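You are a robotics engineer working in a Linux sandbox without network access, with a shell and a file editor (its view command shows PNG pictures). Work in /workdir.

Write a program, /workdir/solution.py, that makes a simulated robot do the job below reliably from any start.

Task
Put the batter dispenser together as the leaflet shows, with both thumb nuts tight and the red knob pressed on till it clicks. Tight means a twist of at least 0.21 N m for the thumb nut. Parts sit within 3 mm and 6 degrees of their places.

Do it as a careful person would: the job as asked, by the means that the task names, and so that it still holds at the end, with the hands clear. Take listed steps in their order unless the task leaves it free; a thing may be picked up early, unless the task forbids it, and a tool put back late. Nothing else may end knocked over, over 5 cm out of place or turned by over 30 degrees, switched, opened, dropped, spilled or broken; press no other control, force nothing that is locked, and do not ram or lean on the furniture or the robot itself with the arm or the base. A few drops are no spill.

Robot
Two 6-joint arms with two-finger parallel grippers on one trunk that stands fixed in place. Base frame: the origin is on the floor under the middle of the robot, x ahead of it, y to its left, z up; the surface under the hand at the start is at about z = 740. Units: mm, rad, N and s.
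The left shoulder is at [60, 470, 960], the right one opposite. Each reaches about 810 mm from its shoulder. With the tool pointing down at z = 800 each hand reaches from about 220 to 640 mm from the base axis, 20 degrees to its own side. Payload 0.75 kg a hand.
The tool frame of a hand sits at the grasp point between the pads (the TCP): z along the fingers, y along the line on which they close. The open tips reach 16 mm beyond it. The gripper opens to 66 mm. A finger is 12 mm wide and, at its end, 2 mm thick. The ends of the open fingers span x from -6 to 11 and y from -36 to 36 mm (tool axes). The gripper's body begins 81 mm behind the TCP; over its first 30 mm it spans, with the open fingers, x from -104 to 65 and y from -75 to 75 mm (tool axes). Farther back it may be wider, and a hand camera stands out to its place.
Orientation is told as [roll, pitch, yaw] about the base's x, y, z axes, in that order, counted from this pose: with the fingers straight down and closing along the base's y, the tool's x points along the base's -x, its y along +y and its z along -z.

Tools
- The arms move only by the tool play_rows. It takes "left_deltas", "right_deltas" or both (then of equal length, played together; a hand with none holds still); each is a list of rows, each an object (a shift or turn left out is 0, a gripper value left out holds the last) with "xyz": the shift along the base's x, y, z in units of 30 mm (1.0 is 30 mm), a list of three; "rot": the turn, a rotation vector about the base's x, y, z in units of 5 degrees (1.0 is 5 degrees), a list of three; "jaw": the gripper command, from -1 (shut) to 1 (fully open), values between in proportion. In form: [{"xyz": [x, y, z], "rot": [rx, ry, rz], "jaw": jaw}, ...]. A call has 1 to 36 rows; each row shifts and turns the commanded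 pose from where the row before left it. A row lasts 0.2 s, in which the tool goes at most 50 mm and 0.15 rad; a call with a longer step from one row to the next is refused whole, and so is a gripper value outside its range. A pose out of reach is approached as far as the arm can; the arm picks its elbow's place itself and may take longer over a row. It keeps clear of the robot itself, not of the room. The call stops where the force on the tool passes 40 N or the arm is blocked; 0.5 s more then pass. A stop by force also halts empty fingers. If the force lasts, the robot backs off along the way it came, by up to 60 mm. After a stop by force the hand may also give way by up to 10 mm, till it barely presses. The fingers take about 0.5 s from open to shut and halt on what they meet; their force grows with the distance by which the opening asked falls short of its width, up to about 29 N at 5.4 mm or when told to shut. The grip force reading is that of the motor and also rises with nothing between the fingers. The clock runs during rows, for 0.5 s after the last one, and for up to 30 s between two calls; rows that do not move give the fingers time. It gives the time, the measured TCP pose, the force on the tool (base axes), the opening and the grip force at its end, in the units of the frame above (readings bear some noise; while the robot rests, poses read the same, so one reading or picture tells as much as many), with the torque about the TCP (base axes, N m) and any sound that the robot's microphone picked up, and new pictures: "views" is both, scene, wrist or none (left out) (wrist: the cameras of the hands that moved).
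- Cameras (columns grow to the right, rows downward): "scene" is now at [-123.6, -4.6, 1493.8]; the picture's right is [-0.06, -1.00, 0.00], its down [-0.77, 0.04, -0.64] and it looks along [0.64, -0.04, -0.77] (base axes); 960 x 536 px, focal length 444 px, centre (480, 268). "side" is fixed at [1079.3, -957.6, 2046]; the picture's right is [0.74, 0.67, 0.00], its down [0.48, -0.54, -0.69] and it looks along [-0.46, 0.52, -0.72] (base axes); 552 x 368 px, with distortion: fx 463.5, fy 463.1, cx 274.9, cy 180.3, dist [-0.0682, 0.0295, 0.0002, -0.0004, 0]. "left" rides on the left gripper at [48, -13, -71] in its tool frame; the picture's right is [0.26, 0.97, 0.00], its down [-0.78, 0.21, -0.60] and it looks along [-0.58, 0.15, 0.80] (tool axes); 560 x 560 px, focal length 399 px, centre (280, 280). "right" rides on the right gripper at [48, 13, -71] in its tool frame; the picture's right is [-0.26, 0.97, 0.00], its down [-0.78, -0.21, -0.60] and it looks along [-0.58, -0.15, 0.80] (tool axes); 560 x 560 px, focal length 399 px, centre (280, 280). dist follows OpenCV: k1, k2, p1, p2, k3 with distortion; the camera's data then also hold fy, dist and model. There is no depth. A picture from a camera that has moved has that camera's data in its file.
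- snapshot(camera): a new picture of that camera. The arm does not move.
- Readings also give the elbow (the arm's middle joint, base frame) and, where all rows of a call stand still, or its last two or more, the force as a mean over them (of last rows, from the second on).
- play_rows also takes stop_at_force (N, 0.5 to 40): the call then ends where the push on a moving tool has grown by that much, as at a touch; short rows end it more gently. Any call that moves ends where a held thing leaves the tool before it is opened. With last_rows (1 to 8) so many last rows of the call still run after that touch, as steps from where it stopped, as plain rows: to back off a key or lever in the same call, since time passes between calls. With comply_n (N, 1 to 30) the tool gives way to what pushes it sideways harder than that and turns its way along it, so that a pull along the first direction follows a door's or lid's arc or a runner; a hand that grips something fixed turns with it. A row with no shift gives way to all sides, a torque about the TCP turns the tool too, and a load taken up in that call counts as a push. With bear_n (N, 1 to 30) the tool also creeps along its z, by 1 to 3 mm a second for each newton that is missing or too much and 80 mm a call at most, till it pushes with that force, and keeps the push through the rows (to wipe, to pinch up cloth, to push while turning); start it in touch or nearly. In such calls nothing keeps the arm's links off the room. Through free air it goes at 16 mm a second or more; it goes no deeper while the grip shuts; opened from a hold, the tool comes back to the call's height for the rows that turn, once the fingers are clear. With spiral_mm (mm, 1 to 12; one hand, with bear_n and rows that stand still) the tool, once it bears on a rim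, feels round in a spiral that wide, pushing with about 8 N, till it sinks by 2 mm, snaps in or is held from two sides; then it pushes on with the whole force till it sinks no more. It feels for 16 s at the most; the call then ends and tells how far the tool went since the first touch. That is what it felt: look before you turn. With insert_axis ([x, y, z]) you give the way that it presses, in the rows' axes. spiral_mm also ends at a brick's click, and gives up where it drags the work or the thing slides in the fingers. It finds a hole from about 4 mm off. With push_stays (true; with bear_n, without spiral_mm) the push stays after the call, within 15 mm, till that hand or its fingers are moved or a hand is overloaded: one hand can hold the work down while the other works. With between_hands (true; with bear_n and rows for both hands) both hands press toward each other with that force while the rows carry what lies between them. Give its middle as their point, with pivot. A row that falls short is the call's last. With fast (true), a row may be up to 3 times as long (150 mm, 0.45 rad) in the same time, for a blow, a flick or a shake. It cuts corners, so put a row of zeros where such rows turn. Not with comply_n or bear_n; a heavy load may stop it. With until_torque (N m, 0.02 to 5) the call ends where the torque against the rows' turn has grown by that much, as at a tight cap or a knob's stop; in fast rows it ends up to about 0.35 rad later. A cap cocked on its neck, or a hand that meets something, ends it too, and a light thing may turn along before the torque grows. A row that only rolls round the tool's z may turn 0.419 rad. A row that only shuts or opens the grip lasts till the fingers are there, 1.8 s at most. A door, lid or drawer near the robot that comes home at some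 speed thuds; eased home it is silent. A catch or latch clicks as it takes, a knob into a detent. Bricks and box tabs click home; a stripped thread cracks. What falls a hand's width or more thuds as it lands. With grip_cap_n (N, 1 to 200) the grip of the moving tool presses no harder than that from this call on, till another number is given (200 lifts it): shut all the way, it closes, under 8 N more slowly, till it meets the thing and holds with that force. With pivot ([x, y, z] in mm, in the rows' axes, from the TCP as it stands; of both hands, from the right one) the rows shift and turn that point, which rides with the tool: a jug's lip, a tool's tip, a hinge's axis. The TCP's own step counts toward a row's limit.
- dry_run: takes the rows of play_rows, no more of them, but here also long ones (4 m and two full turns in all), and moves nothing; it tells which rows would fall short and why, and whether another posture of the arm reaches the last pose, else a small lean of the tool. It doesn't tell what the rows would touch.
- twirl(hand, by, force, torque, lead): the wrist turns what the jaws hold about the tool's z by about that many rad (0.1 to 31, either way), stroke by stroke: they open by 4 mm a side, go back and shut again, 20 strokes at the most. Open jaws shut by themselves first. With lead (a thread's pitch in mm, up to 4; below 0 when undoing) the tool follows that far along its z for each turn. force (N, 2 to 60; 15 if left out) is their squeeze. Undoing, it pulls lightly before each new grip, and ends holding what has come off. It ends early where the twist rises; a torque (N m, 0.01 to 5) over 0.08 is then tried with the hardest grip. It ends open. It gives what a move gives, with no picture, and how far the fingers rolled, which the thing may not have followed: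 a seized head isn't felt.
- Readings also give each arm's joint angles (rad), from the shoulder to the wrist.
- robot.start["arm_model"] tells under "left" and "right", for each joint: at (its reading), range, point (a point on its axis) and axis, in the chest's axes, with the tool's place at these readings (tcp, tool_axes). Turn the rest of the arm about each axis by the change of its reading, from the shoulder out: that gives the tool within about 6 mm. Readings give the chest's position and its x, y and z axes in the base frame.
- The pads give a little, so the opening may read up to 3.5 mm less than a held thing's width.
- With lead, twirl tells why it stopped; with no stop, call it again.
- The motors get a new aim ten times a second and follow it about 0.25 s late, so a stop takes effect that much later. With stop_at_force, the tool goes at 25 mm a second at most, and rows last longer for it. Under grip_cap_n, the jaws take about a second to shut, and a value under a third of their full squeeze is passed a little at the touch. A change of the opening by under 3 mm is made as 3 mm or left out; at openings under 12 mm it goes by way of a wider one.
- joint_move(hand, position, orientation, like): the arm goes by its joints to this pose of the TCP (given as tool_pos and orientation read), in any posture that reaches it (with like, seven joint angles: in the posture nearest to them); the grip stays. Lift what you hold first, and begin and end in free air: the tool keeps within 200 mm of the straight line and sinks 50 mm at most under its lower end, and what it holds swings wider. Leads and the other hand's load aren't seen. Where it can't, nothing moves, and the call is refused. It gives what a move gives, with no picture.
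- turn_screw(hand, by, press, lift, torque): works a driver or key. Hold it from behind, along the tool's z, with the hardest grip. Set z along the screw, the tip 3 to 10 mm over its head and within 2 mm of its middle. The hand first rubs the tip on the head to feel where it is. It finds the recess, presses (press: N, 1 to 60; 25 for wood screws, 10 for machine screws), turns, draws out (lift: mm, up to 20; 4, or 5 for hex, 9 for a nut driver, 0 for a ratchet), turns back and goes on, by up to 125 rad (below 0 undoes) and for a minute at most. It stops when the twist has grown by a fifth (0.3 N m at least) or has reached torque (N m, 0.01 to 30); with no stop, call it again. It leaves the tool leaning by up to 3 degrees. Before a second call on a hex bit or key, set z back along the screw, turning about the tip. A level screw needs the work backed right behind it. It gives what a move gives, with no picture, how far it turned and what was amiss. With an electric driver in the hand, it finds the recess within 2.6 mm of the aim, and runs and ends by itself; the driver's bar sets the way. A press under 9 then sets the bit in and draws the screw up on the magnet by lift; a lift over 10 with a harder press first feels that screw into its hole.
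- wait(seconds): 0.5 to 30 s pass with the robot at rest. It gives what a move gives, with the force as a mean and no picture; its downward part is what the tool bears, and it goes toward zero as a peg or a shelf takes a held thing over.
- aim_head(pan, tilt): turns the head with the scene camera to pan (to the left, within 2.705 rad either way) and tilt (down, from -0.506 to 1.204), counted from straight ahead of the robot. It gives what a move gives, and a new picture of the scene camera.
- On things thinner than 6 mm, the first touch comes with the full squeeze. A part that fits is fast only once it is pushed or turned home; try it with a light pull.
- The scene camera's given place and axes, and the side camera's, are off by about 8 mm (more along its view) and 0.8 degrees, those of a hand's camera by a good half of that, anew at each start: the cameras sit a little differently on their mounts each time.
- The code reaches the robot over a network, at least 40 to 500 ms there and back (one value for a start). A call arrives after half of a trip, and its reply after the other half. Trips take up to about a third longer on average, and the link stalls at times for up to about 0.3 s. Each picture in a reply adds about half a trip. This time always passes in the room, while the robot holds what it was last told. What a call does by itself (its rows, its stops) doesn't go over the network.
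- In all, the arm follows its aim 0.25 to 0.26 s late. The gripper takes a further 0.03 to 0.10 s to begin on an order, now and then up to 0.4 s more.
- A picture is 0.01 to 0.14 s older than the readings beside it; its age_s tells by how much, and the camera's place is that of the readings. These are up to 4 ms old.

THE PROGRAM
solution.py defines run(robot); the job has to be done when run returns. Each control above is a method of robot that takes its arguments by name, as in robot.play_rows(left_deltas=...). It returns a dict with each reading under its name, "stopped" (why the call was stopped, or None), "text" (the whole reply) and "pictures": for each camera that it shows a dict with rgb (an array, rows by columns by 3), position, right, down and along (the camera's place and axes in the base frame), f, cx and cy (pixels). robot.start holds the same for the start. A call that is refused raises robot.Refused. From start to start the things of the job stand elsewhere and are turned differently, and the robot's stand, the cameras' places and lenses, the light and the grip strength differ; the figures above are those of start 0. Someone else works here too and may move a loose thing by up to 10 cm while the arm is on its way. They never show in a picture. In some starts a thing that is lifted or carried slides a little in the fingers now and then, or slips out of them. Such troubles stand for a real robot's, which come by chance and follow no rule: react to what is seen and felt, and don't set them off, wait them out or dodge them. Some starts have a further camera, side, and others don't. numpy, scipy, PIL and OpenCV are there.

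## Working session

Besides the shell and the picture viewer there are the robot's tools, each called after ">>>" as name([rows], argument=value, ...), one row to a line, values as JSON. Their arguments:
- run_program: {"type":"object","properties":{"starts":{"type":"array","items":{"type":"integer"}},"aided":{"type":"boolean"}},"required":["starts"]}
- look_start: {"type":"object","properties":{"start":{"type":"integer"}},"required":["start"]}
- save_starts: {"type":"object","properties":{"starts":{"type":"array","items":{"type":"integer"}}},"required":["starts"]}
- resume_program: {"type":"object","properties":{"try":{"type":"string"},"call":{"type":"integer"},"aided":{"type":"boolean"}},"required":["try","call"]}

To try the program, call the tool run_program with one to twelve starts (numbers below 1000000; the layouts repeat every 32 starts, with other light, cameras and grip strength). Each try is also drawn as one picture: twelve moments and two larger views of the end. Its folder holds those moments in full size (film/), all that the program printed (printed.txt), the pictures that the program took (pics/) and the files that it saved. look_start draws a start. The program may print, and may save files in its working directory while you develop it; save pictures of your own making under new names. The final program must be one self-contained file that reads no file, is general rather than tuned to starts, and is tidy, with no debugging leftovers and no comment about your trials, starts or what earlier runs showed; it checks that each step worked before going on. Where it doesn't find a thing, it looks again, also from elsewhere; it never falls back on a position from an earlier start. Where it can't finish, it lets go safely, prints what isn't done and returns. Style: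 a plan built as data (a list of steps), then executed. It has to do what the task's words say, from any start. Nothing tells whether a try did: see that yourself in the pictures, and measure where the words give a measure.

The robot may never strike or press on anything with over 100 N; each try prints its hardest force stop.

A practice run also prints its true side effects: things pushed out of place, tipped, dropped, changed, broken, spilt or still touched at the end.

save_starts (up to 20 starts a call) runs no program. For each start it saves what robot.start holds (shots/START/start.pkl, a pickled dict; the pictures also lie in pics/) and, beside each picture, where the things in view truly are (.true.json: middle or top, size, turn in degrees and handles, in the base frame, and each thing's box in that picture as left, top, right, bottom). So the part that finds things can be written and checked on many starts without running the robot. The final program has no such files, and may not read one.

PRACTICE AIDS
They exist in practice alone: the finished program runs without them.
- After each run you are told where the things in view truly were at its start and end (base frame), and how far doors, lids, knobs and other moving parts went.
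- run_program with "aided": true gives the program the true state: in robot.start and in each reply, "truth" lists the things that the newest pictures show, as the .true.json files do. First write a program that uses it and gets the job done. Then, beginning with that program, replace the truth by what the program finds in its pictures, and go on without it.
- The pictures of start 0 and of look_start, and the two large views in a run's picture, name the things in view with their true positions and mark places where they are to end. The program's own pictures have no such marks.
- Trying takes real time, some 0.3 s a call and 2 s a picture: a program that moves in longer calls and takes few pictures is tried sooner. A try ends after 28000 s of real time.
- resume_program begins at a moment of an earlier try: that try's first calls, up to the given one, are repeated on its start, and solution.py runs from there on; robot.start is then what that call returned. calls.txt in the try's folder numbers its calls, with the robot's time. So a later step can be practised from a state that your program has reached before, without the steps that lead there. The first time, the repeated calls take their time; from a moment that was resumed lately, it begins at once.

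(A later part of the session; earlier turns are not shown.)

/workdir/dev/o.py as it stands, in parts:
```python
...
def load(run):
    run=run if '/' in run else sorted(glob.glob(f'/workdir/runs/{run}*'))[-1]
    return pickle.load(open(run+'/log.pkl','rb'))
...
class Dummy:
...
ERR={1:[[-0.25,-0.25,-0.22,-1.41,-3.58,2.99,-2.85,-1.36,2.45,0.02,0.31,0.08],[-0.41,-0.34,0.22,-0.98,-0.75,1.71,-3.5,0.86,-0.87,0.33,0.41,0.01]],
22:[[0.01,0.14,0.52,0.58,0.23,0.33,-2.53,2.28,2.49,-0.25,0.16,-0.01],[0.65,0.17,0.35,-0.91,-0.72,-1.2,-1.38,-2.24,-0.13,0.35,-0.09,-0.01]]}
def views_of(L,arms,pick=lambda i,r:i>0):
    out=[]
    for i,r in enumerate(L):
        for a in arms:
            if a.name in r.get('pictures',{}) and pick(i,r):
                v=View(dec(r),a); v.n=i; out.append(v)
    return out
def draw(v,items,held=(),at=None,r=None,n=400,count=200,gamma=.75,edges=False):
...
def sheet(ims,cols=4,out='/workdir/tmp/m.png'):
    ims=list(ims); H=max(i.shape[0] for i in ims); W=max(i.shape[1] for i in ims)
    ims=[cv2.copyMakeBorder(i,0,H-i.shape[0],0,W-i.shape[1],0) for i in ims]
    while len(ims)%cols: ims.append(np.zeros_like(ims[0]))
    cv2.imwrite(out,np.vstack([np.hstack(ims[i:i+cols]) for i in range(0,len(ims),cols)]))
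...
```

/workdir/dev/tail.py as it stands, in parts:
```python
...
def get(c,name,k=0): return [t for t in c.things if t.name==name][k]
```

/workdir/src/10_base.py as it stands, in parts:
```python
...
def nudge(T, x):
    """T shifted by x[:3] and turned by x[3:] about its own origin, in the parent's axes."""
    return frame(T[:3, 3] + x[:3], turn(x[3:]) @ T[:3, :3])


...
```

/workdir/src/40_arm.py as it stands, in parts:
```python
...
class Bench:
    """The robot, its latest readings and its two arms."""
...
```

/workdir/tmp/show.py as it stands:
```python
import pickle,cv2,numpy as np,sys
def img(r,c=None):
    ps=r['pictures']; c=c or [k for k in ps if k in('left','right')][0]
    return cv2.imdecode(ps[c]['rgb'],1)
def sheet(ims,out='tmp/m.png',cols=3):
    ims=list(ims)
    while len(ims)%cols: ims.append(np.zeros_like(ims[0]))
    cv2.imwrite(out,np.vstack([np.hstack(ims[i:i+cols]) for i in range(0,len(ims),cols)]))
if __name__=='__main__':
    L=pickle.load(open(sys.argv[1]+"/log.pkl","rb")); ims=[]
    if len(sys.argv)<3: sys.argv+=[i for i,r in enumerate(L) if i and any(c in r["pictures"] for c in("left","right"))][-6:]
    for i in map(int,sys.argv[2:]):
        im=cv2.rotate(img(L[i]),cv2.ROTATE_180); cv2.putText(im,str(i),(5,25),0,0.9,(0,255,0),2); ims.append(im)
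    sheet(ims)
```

```bash
cd /workdir && cat src/40_arm.py src/50_room.py src/60_cell.py src/70_skills.py
```

```text
# ---------------------------------------------------------------- moving an arm

class Arm:
    """One arm, moved to true poses in spite of its errors, sag and friction.

    `error` holds the joints' zero errors (degrees), the nudge of the camera on its mount
    and that of the shoulder, six values each. How far the joints trail their aim is learnt on the way, in `lag`: an
    offset of the command (6), each joint's friction (6), sag (6) and a drifting rest (6).
    """

    ERROR_SPREAD = np.array([0.4, 0.4, 0.4, 2, 2, 2.5, 2.7, 2.7, 2.7, 0.3, 0.3, 0.3, 1, 1, 1, 0.15, 0.15, 0.01])
    OFFSET_SPREAD = np.array([3, 3, 4, 10, 10, 10.0])

    def __init__(self, bench, name):
        self.bench, self.name, self.links = bench, name, Links(bench.reply, name)
        self.error, self.stand = np.zeros(18), np.eye(4)
        self.lag = np.r_[0, 0, -8, 0, 0, 0, 3, 13, 6.5, 2, 2.5, 3, -20, -6, 0, -7, -3, -13, np.zeros(6)]
        self.doubt = np.diag(np.r_[self.OFFSET_SPREAD, 1.5, 3, 2, 1, 1, 1, [5] * 6, [2] * 6] ** 2)
        self.aim = self.q

    @property
    def q(self):
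        return self.links.joints(read_pose(self.bench.reply, self.name))

    @property
    def tool(self):
        return self.place(self.q)

    @property
    def opening(self):
        return float(self.reading("gripper_width"))

    def reading(self, what):
        return np.array(self.bench.reply[f"{self.name}_{what}"])

    @property
    def root(self):
        return self.stand @ nudge(frame(self.links.shoulder), self.error[12:]) @ frame(-self.links.shoulder)

    def place(self, q):
        """The tool's true pose at these joint readings."""
        return self.root @ self.links.pose(q + np.radians(self.error[:6]))

    def camera(self, q, mount):
        return self.place(q) @ nudge(mount, self.error[6:12])

    def joints(self, T):
        return self.links.joints(inverse(self.root) @ T) - np.radians(self.error[:6])

    def trailing(self, q, way):
        """The matrix that takes `lag` to the joints' lag (mrad) when they come to q by `way`."""
        T, elbow, wrist, fore = self.links.chain(q)
        shoulder, level, R = self.links.shoulder, about(2, q[0])[:, 1], T[:3, :3]
        axes = np.array([UP, level, level, fore[:, 2], (fore @ about(2, q[3]))[:, 1], R[:, 2]])
        levers = T[:3, 3] - np.array([shoulder, shoulder, elbow, wrist, wrist, wrist])
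        back = np.linalg.inv(np.vstack([np.cross(axes, levers).T, axes.T]))
        links, sag = [unit(elbow - shoulder), fore[:, 2], R[:, 2]], np.zeros((6, 6))
        for k, (joint, link) in enumerate([(1, 0), (1, 1), (1, 2), (2, 1), (2, 2), (3, 2)]):
            sag[joint, k] = -np.cross(axes[joint], links[link])[2]
        return np.c_[1000 * back[:, :3], back[:, 3:] @ R, np.diag(way), sag, np.eye(6)]

    def play(self, path, opening=None, pressing=False, **options):
        """Runs along a path of joint readings; tells whether it got to the end unstopped."""
        start = last = self.q
        aims, way = [self.aim], np.zeros(6)
        for q in path:
            moves = abs(q - last) > 8e-4
            way, last = np.where(moves, np.sign(q - last), way), np.where(moves, q, last)
            aims.append(np.where(moves, q + self.trailing(q, way) @ self.lag / 1000, aims[-1]))
        peak = aims[-1]
        aims += [peak, peak, peak - 0.8 * way * self.lag[6:12] / 1000]
        poses = self.links.pose(aims)
        steps = [gap(b, a) for a, b in zip(poses, poses[1:])]
        rows = [{"xyz": list(step[:3] / 30), "rot": list(step[3:] / 5)} for step in steps]
        if opening is not None:
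            rows[0]["jaw"] = opening / 33 - 1
        reply = self.bench.call("play_rows", **{self.name + "_deltas": rows}, **options)
        self.aim = aims[-1]
        if reply["stopped"] or "out of reach" in reply["text"]:
            self.restart()
            return False
        moved = norm(self.q - start)
        self.doubt += np.diag(np.r_[[0.1 + 0.5 * moved] * 3, [0] * 15, [0.3 + 5 * moved] * 6] ** 2)
        if not pressing and way.any():
            H = self.trailing(self.q, way)[way != 0]
            gain = self.doubt @ H.T @ np.linalg.inv(H @ self.doubt @ H.T + 2 ** 2 * np.eye(len(H)))
            self.lag += gain @ (1000 * (peak - self.q)[way != 0] - H @ self.lag)
            self.lag[6:12] = np.clip(self.lag[6:12], 0.5, 20)
            self.doubt -= gain @ H @ self.doubt
        return True

    def restart(self):
        """After a stop the robot takes its measured pose as the command."""
        self.aim, self.lag[:6] = self.q, 0
        self.doubt[:6] = self.doubt[:, :6] = 0
        self.doubt[:6, :6] = np.diag(self.OFFSET_SPREAD ** 2)

    def follow(self, waypoints, step=30.0, **options):
        """Runs through joint waypoints in rows of `step` mm, easing to rest at the last."""
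        waypoints = np.vstack([self.q, waypoints])
        marks = np.linspace(0, len(waypoints) - 1, 12 * (len(waypoints) - 1) + 1)
        fine = np.array([np.interp(marks, np.arange(len(waypoints)), q) for q in waypoints.T]).T
        poses = self.links.pose(fine)
        turns = Rotation.from_matrix(poses[1:, :3, :3] @ np.swapaxes(poses[:-1, :3, :3], 1, 2)).magnitude()
        far = np.r_[0, np.cumsum(np.maximum(norm(np.diff(poses[:, :3, 3], axis=0), axis=1), 300 * turns))]
        left = [0.0]
        while left[-1] < far[-1]:
            left.append(left[-1] + min(step, 1.5 + left[-1]))
        path = np.array([np.interp(far[-1] - np.array(left[-2::-1] or left), far, q) for q in fine.T]).T
        for piece in np.array_split(path, -(-len(path) // 33)):
            if not self.play(piece, **options):
                return False
        return True

    def line(self, start, end):
        """Joint readings along the straight way between two tool poses."""
        way = gap(end, start)
        count = int(max(norm(way[:3]) / 15, norm(way[3:]) / 4)) + 1
        return self.joints(np.array([nudge(start, way * (i + 1) / count) for i in range(count)]))

    def slide(self, T, step=20.0, **options):
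        path = self.line(self.tool, T)
        if self.links.room(path).min() < -0.06:
            raise Trouble(f"the {self.name} arm does not reach")
        return self.follow(path, step, **options)

    def settle(self, T, within=0.6, tries=4):
        """Goes to T in free air and corrects what friction leaves."""
        for _ in range(tries):
            miss = gap(self.tool, T)
            if max(norm(miss[:2]), abs(miss[2]) / 2, norm(miss[3:])) < within:
                return
            self.slide(T)

    def grip(self, opening, force=200):
        """Opens or shuts the fingers; gives the opening that they come to."""
        rows = [{"jaw": opening / 33 - 1}] + [{}] * (2 if force == 200 else 6)
        self.bench.call("play_rows", **{self.name + "_deltas": rows}, grip_cap_n=force)
        return self.opening

    def look(self):
        self.bench.call("snapshot", camera=self.name)
        return View(self.bench.reply, self)


class Bench:
    """The robot, its latest readings and its two arms."""

    def __init__(self, robot):
        self.robot, self.reply = robot, dict(robot.start)
        self.arms = [Arm(self, name) for name in HANDS]

    def call(self, control, **arguments):
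        self.reply = {**self.reply, "stopped": None, **getattr(self.robot, control)(**arguments)}
        return self.reply

# ---------------------------------------------------------------- keeping clear of things

def hand_balls(opening):
    """The hand as balls (x, y, z, radius) in the tool's frame."""
    finger = [(1, 1, 14.5, 1.5), (6.5, 1, 14.5, 1.5), (0.5, 2, 9, 2.5), (8, 2, 9, 2.5), (0, 3, 2, 3.5), (9.5, 3, 2, 3.5)]
    for z, radius in [(-7, 5.5), (-18, 8), (-31, 11), (-46, 14), (-65, 17)]:
        finger += [(x, radius * 0.95, z, radius) for x in (0.06 * z, 10 - 0.13 * z)]
    finger = np.array(finger, float) + [0, opening / 2, 0, 0]
    rail = grid([-18, 18], np.linspace(-58, 58, 5), [-98], [24])
    back = grid([-52, -82], [-8, 8], [-112], [28])
    camera = grid([48], [-13, 13], [-82], [22])
    wrist = [(-50, 0, -135, 32), (0, -25, -135, 38), (0, 25, -135, 38), (0, 0, -170, 42), (0, 0, -200, 42)]
    return np.vstack([finger, finger * [1, -1, 1, 1], rail, back, camera, wrist])


def arm_balls(arm, q, opening, held=None):
    """Centres and radii of the balls that fill an arm, and the thing in its hand, at joint readings q."""
    tool, elbow, wrist, _ = arm.links.chain(q + np.radians(arm.error[:6]))
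    balls = hand_balls(opening)
    if held is not None:
        balls = np.vstack([balls, np.insert(carry(held[1], held[0].corners), 3, 2, 1)])
    share = np.linspace(0, 0.85, 7)[:, None]
    fore = elbow[..., None, :] * (1 - share) + wrist[..., None, :] * share
    centres = np.concatenate([carry(tool, balls[:, :3]), fore], -2)
    return carry(arm.root, centres), np.r_[balls[:, 3], [40] * 7]


class Clutter:
    """Everything that an arm must not touch."""

    def __init__(self, points, other_arm):
        self.tree, self.other_arm = cKDTree(points), other_arm

    def clearance(self, arm, q, opening, held=None):
        """The least gap (mm, up to 30) between the arm and the rest, for each row of joint readings."""
        centres, radii = arm_balls(arm, q, opening, held)
        near = np.minimum(self.tree.query(centres, distance_upper_bound=75)[0], centres[..., 2] - TABLE)
        if self.other_arm is not None:
            others, sizes = self.other_arm
            close = cKDTree(others).query(centres, distance_upper_bound=120)[0] < 120
            near[close] = np.minimum(near[close], (norm(centres[close][:, None] - others, axis=2) - sizes).min(1))
        return np.minimum((near - radii).min(-1), 30)

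    def route(self, arm, goal, opening, held=None):
        """Joint waypoints that take the arm to `goal`, well clear of everything."""
        rng, start = np.random.default_rng(0), arm.q
        ends = arm.place(np.array([start, goal]))
        stops = [arm.joints(np.array([raised(end, up) @ frame([0, 0, -back]) for end in ends
                                      for up, back in grid([0, 40, 90, 150], [0, 50, 120])[1:]]))]
        blend = start + rng.uniform(-0.1, 1.1, (250, 1)) * (goal - start)
        stops.append(blend + rng.normal(size=(250, 6)) * [0.2, 0.25, 0.25, 0.1, 0.25, 0.1] + [0, -0.25, 0.1, 0, 0, 0])
        stops = np.vstack(stops)
        stops = stops[arm.links.room(stops) > 0]
        nodes = np.vstack([start, goal, stops[self.clearance(arm, stops, opening, held) > 20]])
        at_ends = self.clearance(arm, nodes[:2], opening, held)
        lengths = norm((nodes[:, None] - nodes) * [550, 550, 400, 250, 250, 120], axis=2)
        cost, checked = lengths + 40, set()
        for _ in range(300):
            before = dijkstra(cost, indices=1, return_predecessors=True)[1]
            if before[0] < 0:
                break
            chain = [0]
            while chain[-1] != 1:
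                chain.append(before[chain[-1]])
            for i, j in sorted(set(zip(chain, chain[1:])) - checked):
                q = np.linspace(nodes[i], nodes[j], int(lengths[i, j] / 12) + 3)
                away = norm(arm.place(q)[:, None, :3, 3] - ends[:, :3, 3], axis=2)
                needed = np.minimum(16, (at_ends - 1.5 + 0.25 * away).min(1))
                if (self.clearance(arm, q, opening, held) < needed).any():
                    cost[i, j] = cost[j, i] = 0
                    break
                checked.add((i, j))
            else:
                return nodes[chain[1:]]
        raise Trouble(f"no free way for the {arm.name} arm")

# ---------------------------------------------------------------- the two arms at the workplace

class Cell:
    """The arms, the things and the moves that are planned among them."""

    def __init__(self, robot):
        self.bench = Bench(robot)
        self.arms, self.things = self.bench.arms, []
        self.fixtures = fixture_points()

    def other(self, arm):
        return self.arms[1 - self.arms.index(arm)]

    def held(self, arm):
        return next(((thing.shape, thing.pose) for thing in self.things if thing.arm is arm), None)

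    def standing(self, without=()):
        """Shapes and poses of the things that are known to be in the room."""
        return [(t.shape, t.pose) for t in self.things if t.pose is not None and t.arm is None and t not in without]

    def clutter(self, arm=None, without=(), more=()):
        """What is in an arm's way; with no arm named, the other one counts as parked."""
        platform = grid(np.arange(0, 190, 12), np.arange(-420, 420, 12), [835])
        points = [self.fixtures, carry(self.arms[0].stand, platform)]
        points += [carry(pose, shape.skin) for shape, pose in self.standing(without) + list(more)]
        other = arm and self.other(arm)
        balls = other and arm_balls(other, other.q, other.opening, self.held(other))
        return Clutter(np.vstack(points), balls)

    def travel(self, arm, T, opening=None):
        """Takes the tool to T by a free way."""
        goal = arm.joints(T)
        if arm.links.room(goal) < -0.03:
            raise Trouble(f"the {arm.name} arm does not reach")
        way = self.clutter(arm).route(arm, goal, max(arm.opening, opening or 0), self.held(arm))
        for stop in way:
            if not arm.follow([stop], opening=opening):
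                raise Trouble(f"the {arm.name} arm met something on its way")

    def park(self, arm):
        side = np.sign(arm.links.shoulder[1])
        T = arm.stand @ frame([290, 410 * side, 1030], pointing(-15 * side, 10))
        if norm(gap(arm.tool, T)[:3]) > 30:
            self.travel(arm, T)

    def use(self, arm):
        """Gives the arm the workplace to itself."""
        self.park(self.other(arm))
        return arm

    def strain(self, arm, poses, opening, clutter, rise, back=40):
        """How awkward each tool pose is to work at; infinite where it cannot be done.

        The tool must also be free `rise` above the pose and `back` behind it.
        """
        flat, which = np.unique(poses.reshape(-1, 16).round(3) + 0, axis=0, return_inverse=True)
        T = flat.reshape(-1, 4, 4)
        stages = [T, raised(T, rise / 2), raised(T, rise), T @ frame([0, 0, -back / 2]), T @ frame([0, 0, -back])]
        q = arm.joints(np.stack(stages, 1))
        room, cost = arm.links.room(q).min(1), np.full(len(T), np.inf)
        ok = (room > 0.02) & (T[:, 2, 2] < 0.2)
        if ok.any():
            clear = clutter.clearance(arm, q[ok], opening).min(1)
            lean = np.degrees(np.arccos(np.clip(-T[ok, 2, 2], -1, 1)))
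            backward = np.degrees(np.arcsin(np.clip(T[ok, 2, 0], 0, 1)))
            cost[ok] = (np.where(clear > 1, 6 / np.maximum(clear, 1), np.inf) + (lean / 45) ** 2 + backward / 30
                        + 6 * np.maximum(0.25 - room[ok], 0) + 0.1 * q[ok, 0, 5] ** 2 + 0.3 * q[ok, 0, 3] ** 2)
        return cost[which].reshape(poses.shape[:-2])

# ---------------------------------------------------------------- handling parts

def note(*words):
    pass


class Hands(Cell):
    """Picking up, looking at and putting in."""

    def opening_for(self, thing, spare=14):
        return min(66, thing.kind.width + spare + 8 * (thing.name == "funnel"))

    def best_carry(self, thing, seats, rise):
        """The arm, the grip and the one of the seats that make the easiest direct carry, with its strain."""
        kind, clutter, best = thing.kind, self.clutter(without=[thing]), (np.inf, None, None, None)
        for arm in self.arms:
            take = self.strain(arm, thing.pose @ kind.grips, self.opening_for(thing), clutter, 30)
            usable = np.isfinite(take)
            if usable.any():
                grips = kind.grips[usable]
                cost = take[usable] + self.strain(arm, seats[:, None] @ grips, self.opening_for(thing, 10), clutter, rise)
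                i, j = np.unravel_index(cost.argmin(), cost.shape)
                best = min(best, (cost[i, j], arm, grips[j], seats[i]), key=lambda choice: choice[0])
        return best

    def refit(self, thing, views, spread):
        others = self.standing(without=[thing]) + [(t.shape, t.world) for t in self.things if t.arm and t is not thing]
        pose, doubt, score = fit(thing.shape, thing.pose, spread, views, others=others + [(WORKPLACE, np.eye(4))])
        note("refit", thing.name, gap(pose, thing.pose), doubt, score)
        if score > 0.4:
            thing.pose = pose
        return score

    def refit_held(self, thing, views, spread):
        pivot = carry(inverse(thing.pose), PAD)
        pose, doubt, score = fit(thing.shape, thing.pose, spread, views, pivot, held=True)
        note("held", thing.name, gap(pose @ frame(pivot), thing.pose @ frame(pivot)), doubt, score)
        if score > 0.3:
            thing.pose = pose
        return score

    def pick(self, thing, arm, grip):
        self.use(arm)
        self.travel(arm, thing.pose @ grip @ frame([0, 0, -45]), self.opening_for(thing))
        thing.views = thing.views[-2:] + [arm.look()]
        self.refit(thing, thing.views, [2, 2, 1, 2, 2, 2])
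        T = thing.pose @ grip
        arm.slide(T @ frame([0, 0, -20]))
        arm.settle(T @ frame([0, 0, -20]), 1.5, 2)
        arm.slide(T, 8)
        arm.settle(T, 1.2, 2)
        before = arm.tool
        width = arm.grip(0, thing.kind.force)
        note("gripped", thing.name, width, gap(before, T), gap(arm.tool, before))
        thing.pose, thing.arm = inverse(before) @ thing.pose, arm
        thing.pose[1, 3] -= carry(thing.pose, carry(grip, PAD))[1]
        arm.slide(raised(arm.tool, 30), 6)
        thing.views = [arm.look()]
        self.refit_held(thing, thing.views, [2, 1, 2, 5, 5, 5] if thing.name == "funnel" else [1.5, 0.5, 1.5, 1.5, 4, 1.5])

    def peck(self, thing, entry, within=0.7, tries=12):
        """Tries the held thing on its place, a little to one side and another, until it goes in."""
        arm, spots = thing.arm, grid(*[np.arange(-5, 5.1, 0.25)] * 2)
        far = (spots ** 2).sum(1)
        chance = np.exp(-0.5 * far) + 0.02 * np.exp(-0.08 * far)
        for _ in range(tries):
            spot = spots[ndimage.gaussian_filter(chance.reshape(41, 41), 2.5).argmax()]
            T = frame([*spot, 0]) @ entry @ inverse(thing.pose)
            arm.slide(raised(T, 6), 8)
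            arm.slide(raised(T, 3))
            arm.settle(raised(T, 3), within, 3)
            arm.slide(raised(T, -6), 1.5, pressing=True)
            off = gap(thing.world, entry)
            note("peck", spot, off, arm.reading("force"))
            if off[2] < -3.2:
                return frame([*off[:2], 0])
            chance *= 1 - 0.9 * np.exp(-0.7 * (norm(spots - off[:2], axis=1) / 0.6) ** 4)
        raise Trouble(f"the {thing.name} does not go in")

    def let_go(self, thing):
        arm = thing.arm
        thing.pose, thing.arm, thing.views = thing.world, None, []
        arm.grip(self.opening_for(thing, 10))
        arm.slide(arm.tool @ frame([0, 0, -40]), 12)
```

```bash
cd /workdir && cat dev/tail.py dev/o.py dev/e21.py; cat last.sh; grep -v ^truly runs/022_start1/printed.txt | cut -c1-220; ls runs/022_start1
```

```text
import pickle, time, traceback
np.set_printoptions(suppress=True,precision=2,linewidth=200)
ERR={1:[[-0.25,-0.25,-0.22,-1.41,-3.58,2.99,-2.85,-1.36,2.45,0.02,0.31,0.08],[-0.41,-0.34,0.22,-0.98,-0.75,1.71,-3.5,0.86,-0.87,0.33,0.41,0.01]]}
class Logged:
    def __init__(s,robot):
        s.robot=robot; s.Refused=robot.Refused; s.start=dict(robot.start); s.log=[]
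        s.start.setdefault('arm_model',pickle.load(open('/workdir/tmp/arm_model.pkl','rb'))); s.keep(s.start,'start',{})
    def keep(s,r,name,kw):
        d={k:v for k,v in {**(s.log[-1] if name=='snapshot' else {}),**r}.items() if k!='pictures'}; d['control']=name; d['kw']=kw
        d['pictures']={c:{k:(cv2.imencode('.png',v[:,:,::-1])[1] if k=='rgb' else v) for k,v in p.items()} for c,p in (r.get('pictures') or {}).items()}
        s.log.append(d)
    def __getattr__(s,name):
        def call(**kw):
            r=getattr(s.robot,name)(**kw); s.keep(r,name,kw); return r
        return call
def show(T): return np.r_[T[:3,3],yaw_of(T),tilt_of(T)]
def run(robot):
    global LOG
    LOG=Logged(robot)
    try: experiment(LOG)
    except Exception: print(traceback.format_exc()[-1500:])
    finally: pickle.dump(LOG.log,open('log.pkl','wb')); print('calls',len(LOG.log)-1,'cpu',round(time.process_time()))
def note(*w): print(f'[{len(LOG.log)-1+BASECALL}]',*[np.round(x,2) if isinstance(x,(float,np.floating)) else x for x in w])
BASECALL=0
NAMES={'dispenser base':'base','batter funnel':'funnel','bridge bar':'bar','drip catcher':'cup','square post':'post','valve rod':'rod','coil spring':'spring','portion ring':'ring','thumb nut':'nut','lift knob':'knob'}
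def checkpoint(c,name):
    n=len(LOG.log)-1+BASECALL
    st=dict(call=n,arms=[{k:getattr(a,k) for k in('error','stand','lag','doubt','aim')} for a in c.arms],
        things=[{**{k:v for k,v in vars(t).items() if k not in('kind','shape','views')},'arm':t.arm and t.arm.name} for t in c.things],more={k:v for k,v in vars(c).items() if isinstance(v,(np.ndarray,float,int,str))})
    pickle.dump(st,open(f'cp_{name}.pkl','wb')); print('CHECKPOINT',name,n)
def restore(c,path):
    global BASECALL
    st=pickle.load(open(path,'rb')); BASECALL=st['call']; c.things=[]; vars(c).update(st['more'])
    for a,d in zip(c.arms,st['arms']): vars(a).update(d)
    for d in st['things']:
        t=Thing(d['name']); vars(t).update(d); t.arm={a.name:a for a in c.arms}.get(t.arm); c.things.append(t)
def tell(c,*names,cam='scene'):
    for t in LOG.snapshot(camera=cam).get('truth',[]):
        if any(n in t['name'] for n in names): print('   TRUE',t['name'],t['centre'],t['yaw'],t['tilt'],t['foot_top_z'])
def seeded(robot):
    c=Hands(robot)
    for a,e in zip(c.arms,ERR[1]): a.error[:12]=e; a.stand=nudge(np.eye(4),np.array([-14.7,-6.47,2.74,-0.28,0.54,0.84]))
    for t in robot.start['truth']:
        if t['name'] in NAMES:
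            th=Thing(NAMES[t['name']]); th.pose=frame(t['centre'],spin(t['yaw']))@frame(-th.shape.middle); c.things.append(th)
    return c
def get(c,name,k=0): return [t for t in c.things if t.name==name][k]
import os; os.environ['OMP_NUM_THREADS']='1'; os.environ['OPENBLAS_NUM_THREADS']='1'
import glob,pickle,time,sys
for f in sorted(glob.glob('/workdir/src/*.py')): exec(compile(open(f).read(),f,'exec'))
np.set_printoptions(suppress=True,precision=2,linewidth=200)
AM=pickle.load(open('/workdir/tmp/arm_model.pkl','rb'))
def load(run):
    run=run if '/' in run else sorted(glob.glob(f'/workdir/runs/{run}*'))[-1]
    return pickle.load(open(run+'/log.pkl','rb'))
def dec(r):
    r=dict(r); r['pictures']={c:{**p,'rgb':cv2.imdecode(p['rgb'],1)[:,:,::-1].copy()} for c,p in r['pictures'].items()}; return r
class Dummy:
    def __init__(s,r): s.start={'arm_model':AM,**r}
ERR={1:[[-0.25,-0.25,-0.22,-1.41,-3.58,2.99,-2.85,-1.36,2.45,0.02,0.31,0.08],[-0.41,-0.34,0.22,-0.98,-0.75,1.71,-3.5,0.86,-0.87,0.33,0.41,0.01]],
22:[[0.01,0.14,0.52,0.58,0.23,0.33,-2.53,2.28,2.49,-0.25,0.16,-0.01],[0.65,0.17,0.35,-0.91,-0.72,-1.2,-1.38,-2.24,-0.13,0.35,-0.09,-0.01]]}
def views_of(L,arms,pick=lambda i,r:i>0):
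    out=[]
    for i,r in enumerate(L):
        for a in arms:
            if a.name in r.get('pictures',{}) and pick(i,r):
                v=View(dec(r),a); v.n=i; out.append(v)
    return out
def draw(v,items,held=(),at=None,r=None,n=400,count=200,gamma=.75,edges=False):
    im=(255*(v.rgb[:,:,::-1]/255.)**gamma).astype(np.uint8)
    if edges:
        v.edge_distance(np.zeros((1,2)),np.ones((1,2))); im[v.distances.min(0)==0]=(0,255,0)
    if at is None: M=np.array([[-560/n,0,559.5],[0,-560/n,559.5]])
    else:
        at=np.array(at,float); u=v.project(at); s=r*v.f/norm(v.eye-at); up=v.project(at+[0,0,5])-u; a=np.arctan2(up[0],-up[1]); c,sn=np.cos(a),np.sin(a); k=2*s/n
        M=np.array([[c*k,-sn*k,0],[sn*k,c*k,0]]); M[:,2]=u-M[:,:2]@[n/2,n/2]
    im=cv2.warpAffine(im,M,(n,n),flags=cv2.INTER_CUBIC|cv2.WARP_INVERSE_MAP); Mi=cv2.invertAffineTransform(M)
    for its,h,col in((items,False,(255,0,255)),(held,True,(0,255,0))):
        for sh,T in its:
            for u in Sight(v,sh,T,count,h).pixels(T)[0]: cv2.circle(im,tuple(np.round((Mi@[*u,1])*16).astype(int)),9,col,-1,cv2.LINE_AA,4)
    cv2.putText(im,f"{getattr(v,'n','')}{v.arm.name[0]}",(3,14),0,.5,(0,255,0),1)
    return im
def sheet(ims,cols=4,out='/workdir/tmp/m.png'):
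    ims=list(ims); H=max(i.shape[0] for i in ims); W=max(i.shape[1] for i in ims)
    ims=[cv2.copyMakeBorder(i,0,H-i.shape[0],0,W-i.shape[1],0) for i in ims]
    while len(ims)%cols: ims.append(np.zeros_like(ims[0]))
    cv2.imwrite(out,np.vstack([np.hstack(ims[i:i+cols]) for i in range(0,len(ims),cols)]))
def near(views,p,n,m=20): p=np.array(p,float); return sorted([v for v in views if v.shows(v.project(p[None]),m)[0]],key=lambda v:norm(v.eye-p))[:n]
def show(T): return np.r_[T[:3,3],yaw_of(T),tilt_of(T)]
def experiment(robot):
    c=seeded(robot); L,R=c.arms; base=get(c,'base')
    c.use(L); vs=[]
    for T in(frame([330,60,900],pointing(-50,20)),frame([360,-20,900],pointing(-10,15)),frame([330,250,880],pointing(-90,10))):
        c.travel(L,T); vs.append(L.look())
    c.refit(base,vs[:2],[2,2,1,.3,.3,2]); cup=get(c,'cup'); c.refit(cup,vs[2:],[3,3,2,12,12,1]); cup.views=vs[2:]
    def carry_to(th,seat,rise):
        cost,arm,grip,seat=c.best_carry(th,seat@th.kind.turns,rise); note('carry',th.name,arm.name,cost,grip[:3,3],np.degrees(np.arccos(-grip[2,2])))
        c.pick(th,arm,grip); c.travel(arm,raised(seat,rise)@inverse(th.pose)); v=arm.look(); c.refit_held(th,[v],[1,.5,1,1,2,1]); return arm,seat,v
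    arm,seat,v=carry_to(cup,base.pose@frame([0,0,14]),20)
    T=seat@inverse(cup.pose); arm.slide(raised(T,8)); arm.settle(raised(T,8),1); arm.slide(raised(T,-2),2,pressing=True); note('cup',gap(cup.world,seat)); c.let_go(cup); tell(c,'drip',cam=arm.name)
    for k,x in((0,-78),(1,78)):
        p=get(c,'post',k); old=base.pose
        arm,seat,v=carry_to(p,base.pose@frame([x,0,14]),36)
        c.refit(base,[v],[1,1,.5,.1,.1,.3]); seat=base.pose@inverse(old)@seat
        off=c.peck(p,raised(seat,24)); arm.slide(raised(off@seat,-3)@inverse(p.pose),2.5,pressing=True); note('post',gap(p.world,seat),arm.reading('force')); c.let_go(p); p.pose=seat; tell(c,'post')
    c.use(L); checkpoint(c,'posts')
    f=get(c,'funnel'); arm,seat,v=carry_to(f,base.pose@frame([0,0,53.5]),40); tell(c,'funnel')
    checkpoint(c,'funnel')
d=$(ls -d runs/* | tail -1); echo $d; grep -v '^truly' $d/printed.txt | cut -c1-${1:-220}; tail -1 $d/calls.txt; python3 tmp/show.py $d
[7] refit base [ 0.33 -0.64 -0.4  -0.11  0.05  0.35] [0.2  0.13 0.28 0.18 0.2  0.15] 0.83
[7] refit cup [  1.58  -3.21   0.36 -12.27  -3.91  -0.01] [0.28 0.61 1.83 1.14 1.46 1.  ] 0.7
[7] carry cup left 3.38 [ 0.89 -0.51 24.89] 20.0
[10] refit cup [-1.44  0.87 -1.04 -0.3   3.36 -0.75] [0.12 0.13 0.25 0.33 0.65 1.95] 0.65
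[15] gripped cup 51.2 [-0.02 -0.5  -0.25  0.15  0.17 -0.31] [ 0.59 -0.1   0.15 -0.14 -0.25  0.18]
[17] held cup [-0.19  0.97 -0.2  -0.73 -0.24  0.2 ] [0.13 0.11 0.23 0.61 0.24 1.42] 0.73
[20] held cup [ 1.5  -1.03 -0.26 -0.03 -0.07  0.02] [0.13 0.12 0.22 0.48 0.25 0.95] 0.66
[23] cup [ 0.71 -1.25  0.25 -0.28 -0.16  0.18]
   TRUE drip catcher [424.0, -20.0, 767.0] -27.0 0 [754.0, 780.0]
[26] carry post right 1.59 [ -0.    -0.54 123.93] 30.0
[29] refit post [ 0.41 -1.21  0.15  0.02  0.45  0.21] [1.13 0.19 0.66 0.23 1.22 1.03] 0.71
[33] gripped post 11.0 [ 0.18 -0.32  1.15  0.19  0.12 -0.07] [-0.19 -0.41 -0.   -0.1   0.11 -0.06]
[35] held post [-0.22 -0.01  0.12 -0.44 -1.19 -0.16] [1.15 0.24 1.41 0.49 1.59 0.84] 0.75
[38] held post [-0.36  0.35  0.19 -0.08 -0.46  0.11] [0.87 0.22 0.97 0.36 1.18 0.65] 0.86
[38] refit base [0. 0. 0. 0. 0. 0.] [1.  1.  0.5 0.1 0.1 0.3] 0.0
[41] peck [0. 0.] [ 1.3   5.82  0.89  1.08 -0.37 -0.08] [-4.  -4.7  1.2]
[44] peck [0. 0.] [ 2.31  5.19  0.6   1.21 -0.61 -0.04] [2.4 2.3 2.2]
[47] peck [0. 0.] [ 1.46  3.33  0.96  0.67 -0.3   0.03] [-3.  -2.8  2.6]
[53] peck [0. 0.] [ 0.78  2.42  0.46  0.44 -0.21  0.03] [-0.6 -0.5  3.5]
[59] peck [0. 0.] [ 0.85  3.33  0.57  0.67 -0.25 -0.11] [-3.9 -3.5  0.3]
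[64] peck [0. 0.] [-0.88  1.92 -0.14  0.54 -0.06 -0.  ] [-2.6 -3.2  0.7]
[70] peck [0. 0.] [ 1.27 -0.27 -4.55  0.08 -0.09 -0.06] [1.9 1.3 1.5]
[71] post [ 2.68  0.69 -0.76  0.14 -0.19 -0.12] [-3.2 -3.1  0.1]
   TRUE square post [420.0, 92.0, 776.0] 4.0 109 [745.0, 808.0]
   TRUE square post [530.0, -270.0, 829.0] -90.0 0 [748.0, 911.0]
[74] carry post right 0.47 [  0.   4. 123.] 0.0
Traceback (most recent call last):
  File "solution.py", line 1035, in run
    try: experiment(LOG)
         ~~~~~~~~~~^^^^^
  File "solution.py", line 1076, in experiment
    arm,seat,v=carry_to(p,base.pose@frame([x,0,14]),36)
               ~~~~~~~~^^^^^^^^^^^^^^^^^^^^^^^^^^^^^^^^
  File "solution.py", line 1071, in carry_to
    c.pick(th,arm,grip); c.travel(arm,raised(seat,rise)@inverse(th.pose)); v=arm.look(); c.refit_held(th,[v],[1,.5,1,1,2,1]); return arm,seat,v
    ~~~~~~^^^^^^^^^^^^^
  File "solution.py", line 974, in pick
    self.travel(arm, thing.pose @ grip @ frame([0, 0, -45]), self.opening_for(thing))
    ~~~~~~~~~~~^^^^^^^^^^^^^^^^^^^^^^^^^^^^^^^^^^^^^^^^^^^^^^^^^^^^^^^^^^^^^^^^^^^^^^
  File "solution.py", line 896, in travel
    way = self.clutter(arm).route(arm, goal, max(arm.opening, opening or 0), self.held(arm))
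  File "solution.py", line 860, in route
    raise Trouble(f"no free way for the {arm.name} arm")
<run_path>.Trouble: no free way for the right arm

calls 74 cpu 10
calls.txt
film
film.png
log.pkl
pics
printed.txt
solution.py
```

```bash
cd /workdir && cat > tmp/a.py <<'E'
exec(open('/workdir/dev/o.py').read())
L=load('022'); b=Bench(Dummy(L[0]))
for a,e in zip(b.arms,ERR[1]): a.error[:12]=e; a.stand=nudge(np.eye(4),np.array([-14.7,-6.47,2.74,-0.28,0.54,0.84]))
vs=views_of(L,b.arms); print([(v.n,v.arm.name) for v in vs])
sheet([draw(v,[],n=500) for v in vs if v.n in (29,35,38,20)],4)
for t in L[0]['truth']: print(t['name'],t['centre'],t['yaw'],t.get('size'))
for i in range(36,75): r=L[i]; print(i,r['control'],np.array(r['right_tool_pos']),np.array(r['right_force']),r['right_gripper_width'],r['stopped'])
E
python3 tmp/a.py
```

```text
[(3, 'left'), (5, 'left'), (7, 'left'), (10, 'left'), (17, 'left'), (20, 'left'), (26, 'left'), (29, 'right'), (35, 'right'), (38, 'right')]
dispenser base [423.0, -20.0, 759.0] -88.0 [190.0, 110.0, 38.0]
drip catcher [309.0, 282.0, 758.0] 113.0 [52.0, 52.0, 26.0]
square post [530.0, -195.0, 829.0] -90.0 [12.0, 12.0, 163.0]
square post [530.0, -270.0, 829.0] -90.0 [12.0, 12.0, 163.0]
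batter funnel [505.0, 185.0, 800.0] -90.0 [186.0, 107.0, 105.0]
valve rod [435.0, -270.0, 815.0] -90.0 [28.0, 28.0, 134.0]
coil spring [456.0, -226.0, 763.0] -14.0 [15.0, 15.0, 30.0]
portion ring [540.0, -151.0, 757.0] -80.0 [27.0, 27.0, 18.0]
bridge bar [311.0, -28.0, 754.0] -92.0 [186.0, 26.0, 8.0]
thumb nut [255.0, -57.0, 748.0] -75.0 [28.0, 28.0, 17.0]
thumb nut [335.0, 147.0, 756.0] 78.0 [28.0, 28.0, 17.0]
lift knob [254.0, -176.0, 751.0] 4.0 [30.0, 30.0, 23.0]
36 play_rows [ 564.5 -133.7 1037.5] [ 0.5  0.3 -1.4] 11.0 None
37 play_rows [419.7  56.8 916. ] [ 1.9  2.6 -0.2] 11.0 None
38 snapshot [419.7  56.8 916. ] [ 1.9  2.6 -0.2] 11.0 None
39 play_rows [421.5  55.  908.4] [6.3 6.4 0.7] 11.0 None
40 play_rows [420.3  55.3 905. ] [ -9.1 -11.   -2.7] 11.0 None
41 play_rows [420.7  59.3 902.9] [-4.  -4.7  1.2] 11.0 None
42 play_rows [421.5  54.4 907.5] [-6.3 -6.6 -4.2] 11.0 None
43 play_rows [420.1  55.5 904.8] [-1.9 -3.1 -1.8] 11.0 None
44 play_rows [421.2  58.4 902.6] [2.4 2.3 2.2] 11.0 None
45 play_rows [419.8  55.9 908.3] [-1.7 -2.7  0.2] 11.0 None
46 play_rows [419.9  56.1 904.8] [-4.2 -6.1 -2.4] 11.0 None
47 play_rows [421.   57.7 903. ] [-3.  -2.8  2.6] 11.0 None
48 play_rows [421.   57.1 908.4] [ 1.3  2.  -2.5] 11.0 None
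49 play_rows [421.1  57.1 907. ] [ 4.1  4.3 -0.3] 11.0 None
50 play_rows [420.4  55.9 906.5] [ 1.9  2.4 -1.3] 11.0 None
51 play_rows [420.8  56.2 906.7] [-0.6 -1.3 -2. ] 11.0 None
52 play_rows [419.7  55.9 903.7] [ 3.4  3.6 -2. ] 11.0 None
53 play_rows [420.5  57.3 902.5] [-0.6 -0.5  3.5] 11.0 None
54 play_rows [419.8  56.1 905.1] [12.3 14.   0.7] 11.0 None
55 play_rows [420.8  56.5 905.2] [10.2 13.   0.8] 11.0 None
56 play_rows [419.   54.9 904.8] [ 4.1  2.9 -1.3] 11.0 None
57 play_rows [420.9  55.8 903.5] [7.  7.1 0.1] 11.0 None
58 play_rows [419.8  55.4 904. ] [-0.3 -0.9 -3.9] 11.0 None
59 play_rows [420.5  57.7 902.6] [-3.9 -3.5  0.3] 11.0 None
60 play_rows [419.8  55.8 909.3] [ 4.1  4.9 -0.7] 11.0 None
61 play_rows [418.8  55.3 904.4] [ -9.1 -10.6  -3. ] 11.0 None
62 play_rows [419.5  55.5 905. ] [ 0.4  0.8 -1.2] 11.0 None
63 play_rows [420.2  55.9 904.6] [ 1.5  1.8 -2.2] 11.0 None
64 play_rows [419.2  56.6 901.9] [-2.6 -3.2  0.7] 11.0 None
65 play_rows [420.2  56.2 911.5] [-0.9 -2.4 -0.4] 11.0 None
66 play_rows [419.6  57.4 905.4] [7.3 8.7 1.9] 11.0 None
67 play_rows [419.7  57.2 905.3] [ 4.5  5.9 -0.2] 11.0 None
68 play_rows [420.   55.8 903.6] [ 3.1  3.3 -1.6] 11.0 None
69 play_rows [419.8  55.4 903.3] [6.4 6.8 0.3] 11.0 None
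70 play_rows [421.3  55.4 897.5] [1.9 1.3 1.5] 11.0 None
71 play_rows [422.7  56.3 877.3] [-3.2 -3.1  0.1] 11.0 None
72 play_rows [422.9  56.2 876.6] [7.7 8.9 1.3] 22.0 None
73 play_rows [421.6  37.8 910.1] [-2.4 -1.4 -3.8] 22.0 None
74 snapshot [421.6  37.8 910.1] [-2.4 -1.4 -3.8] 22.0 None
```

View /workdir/runs/022_start1/film.png

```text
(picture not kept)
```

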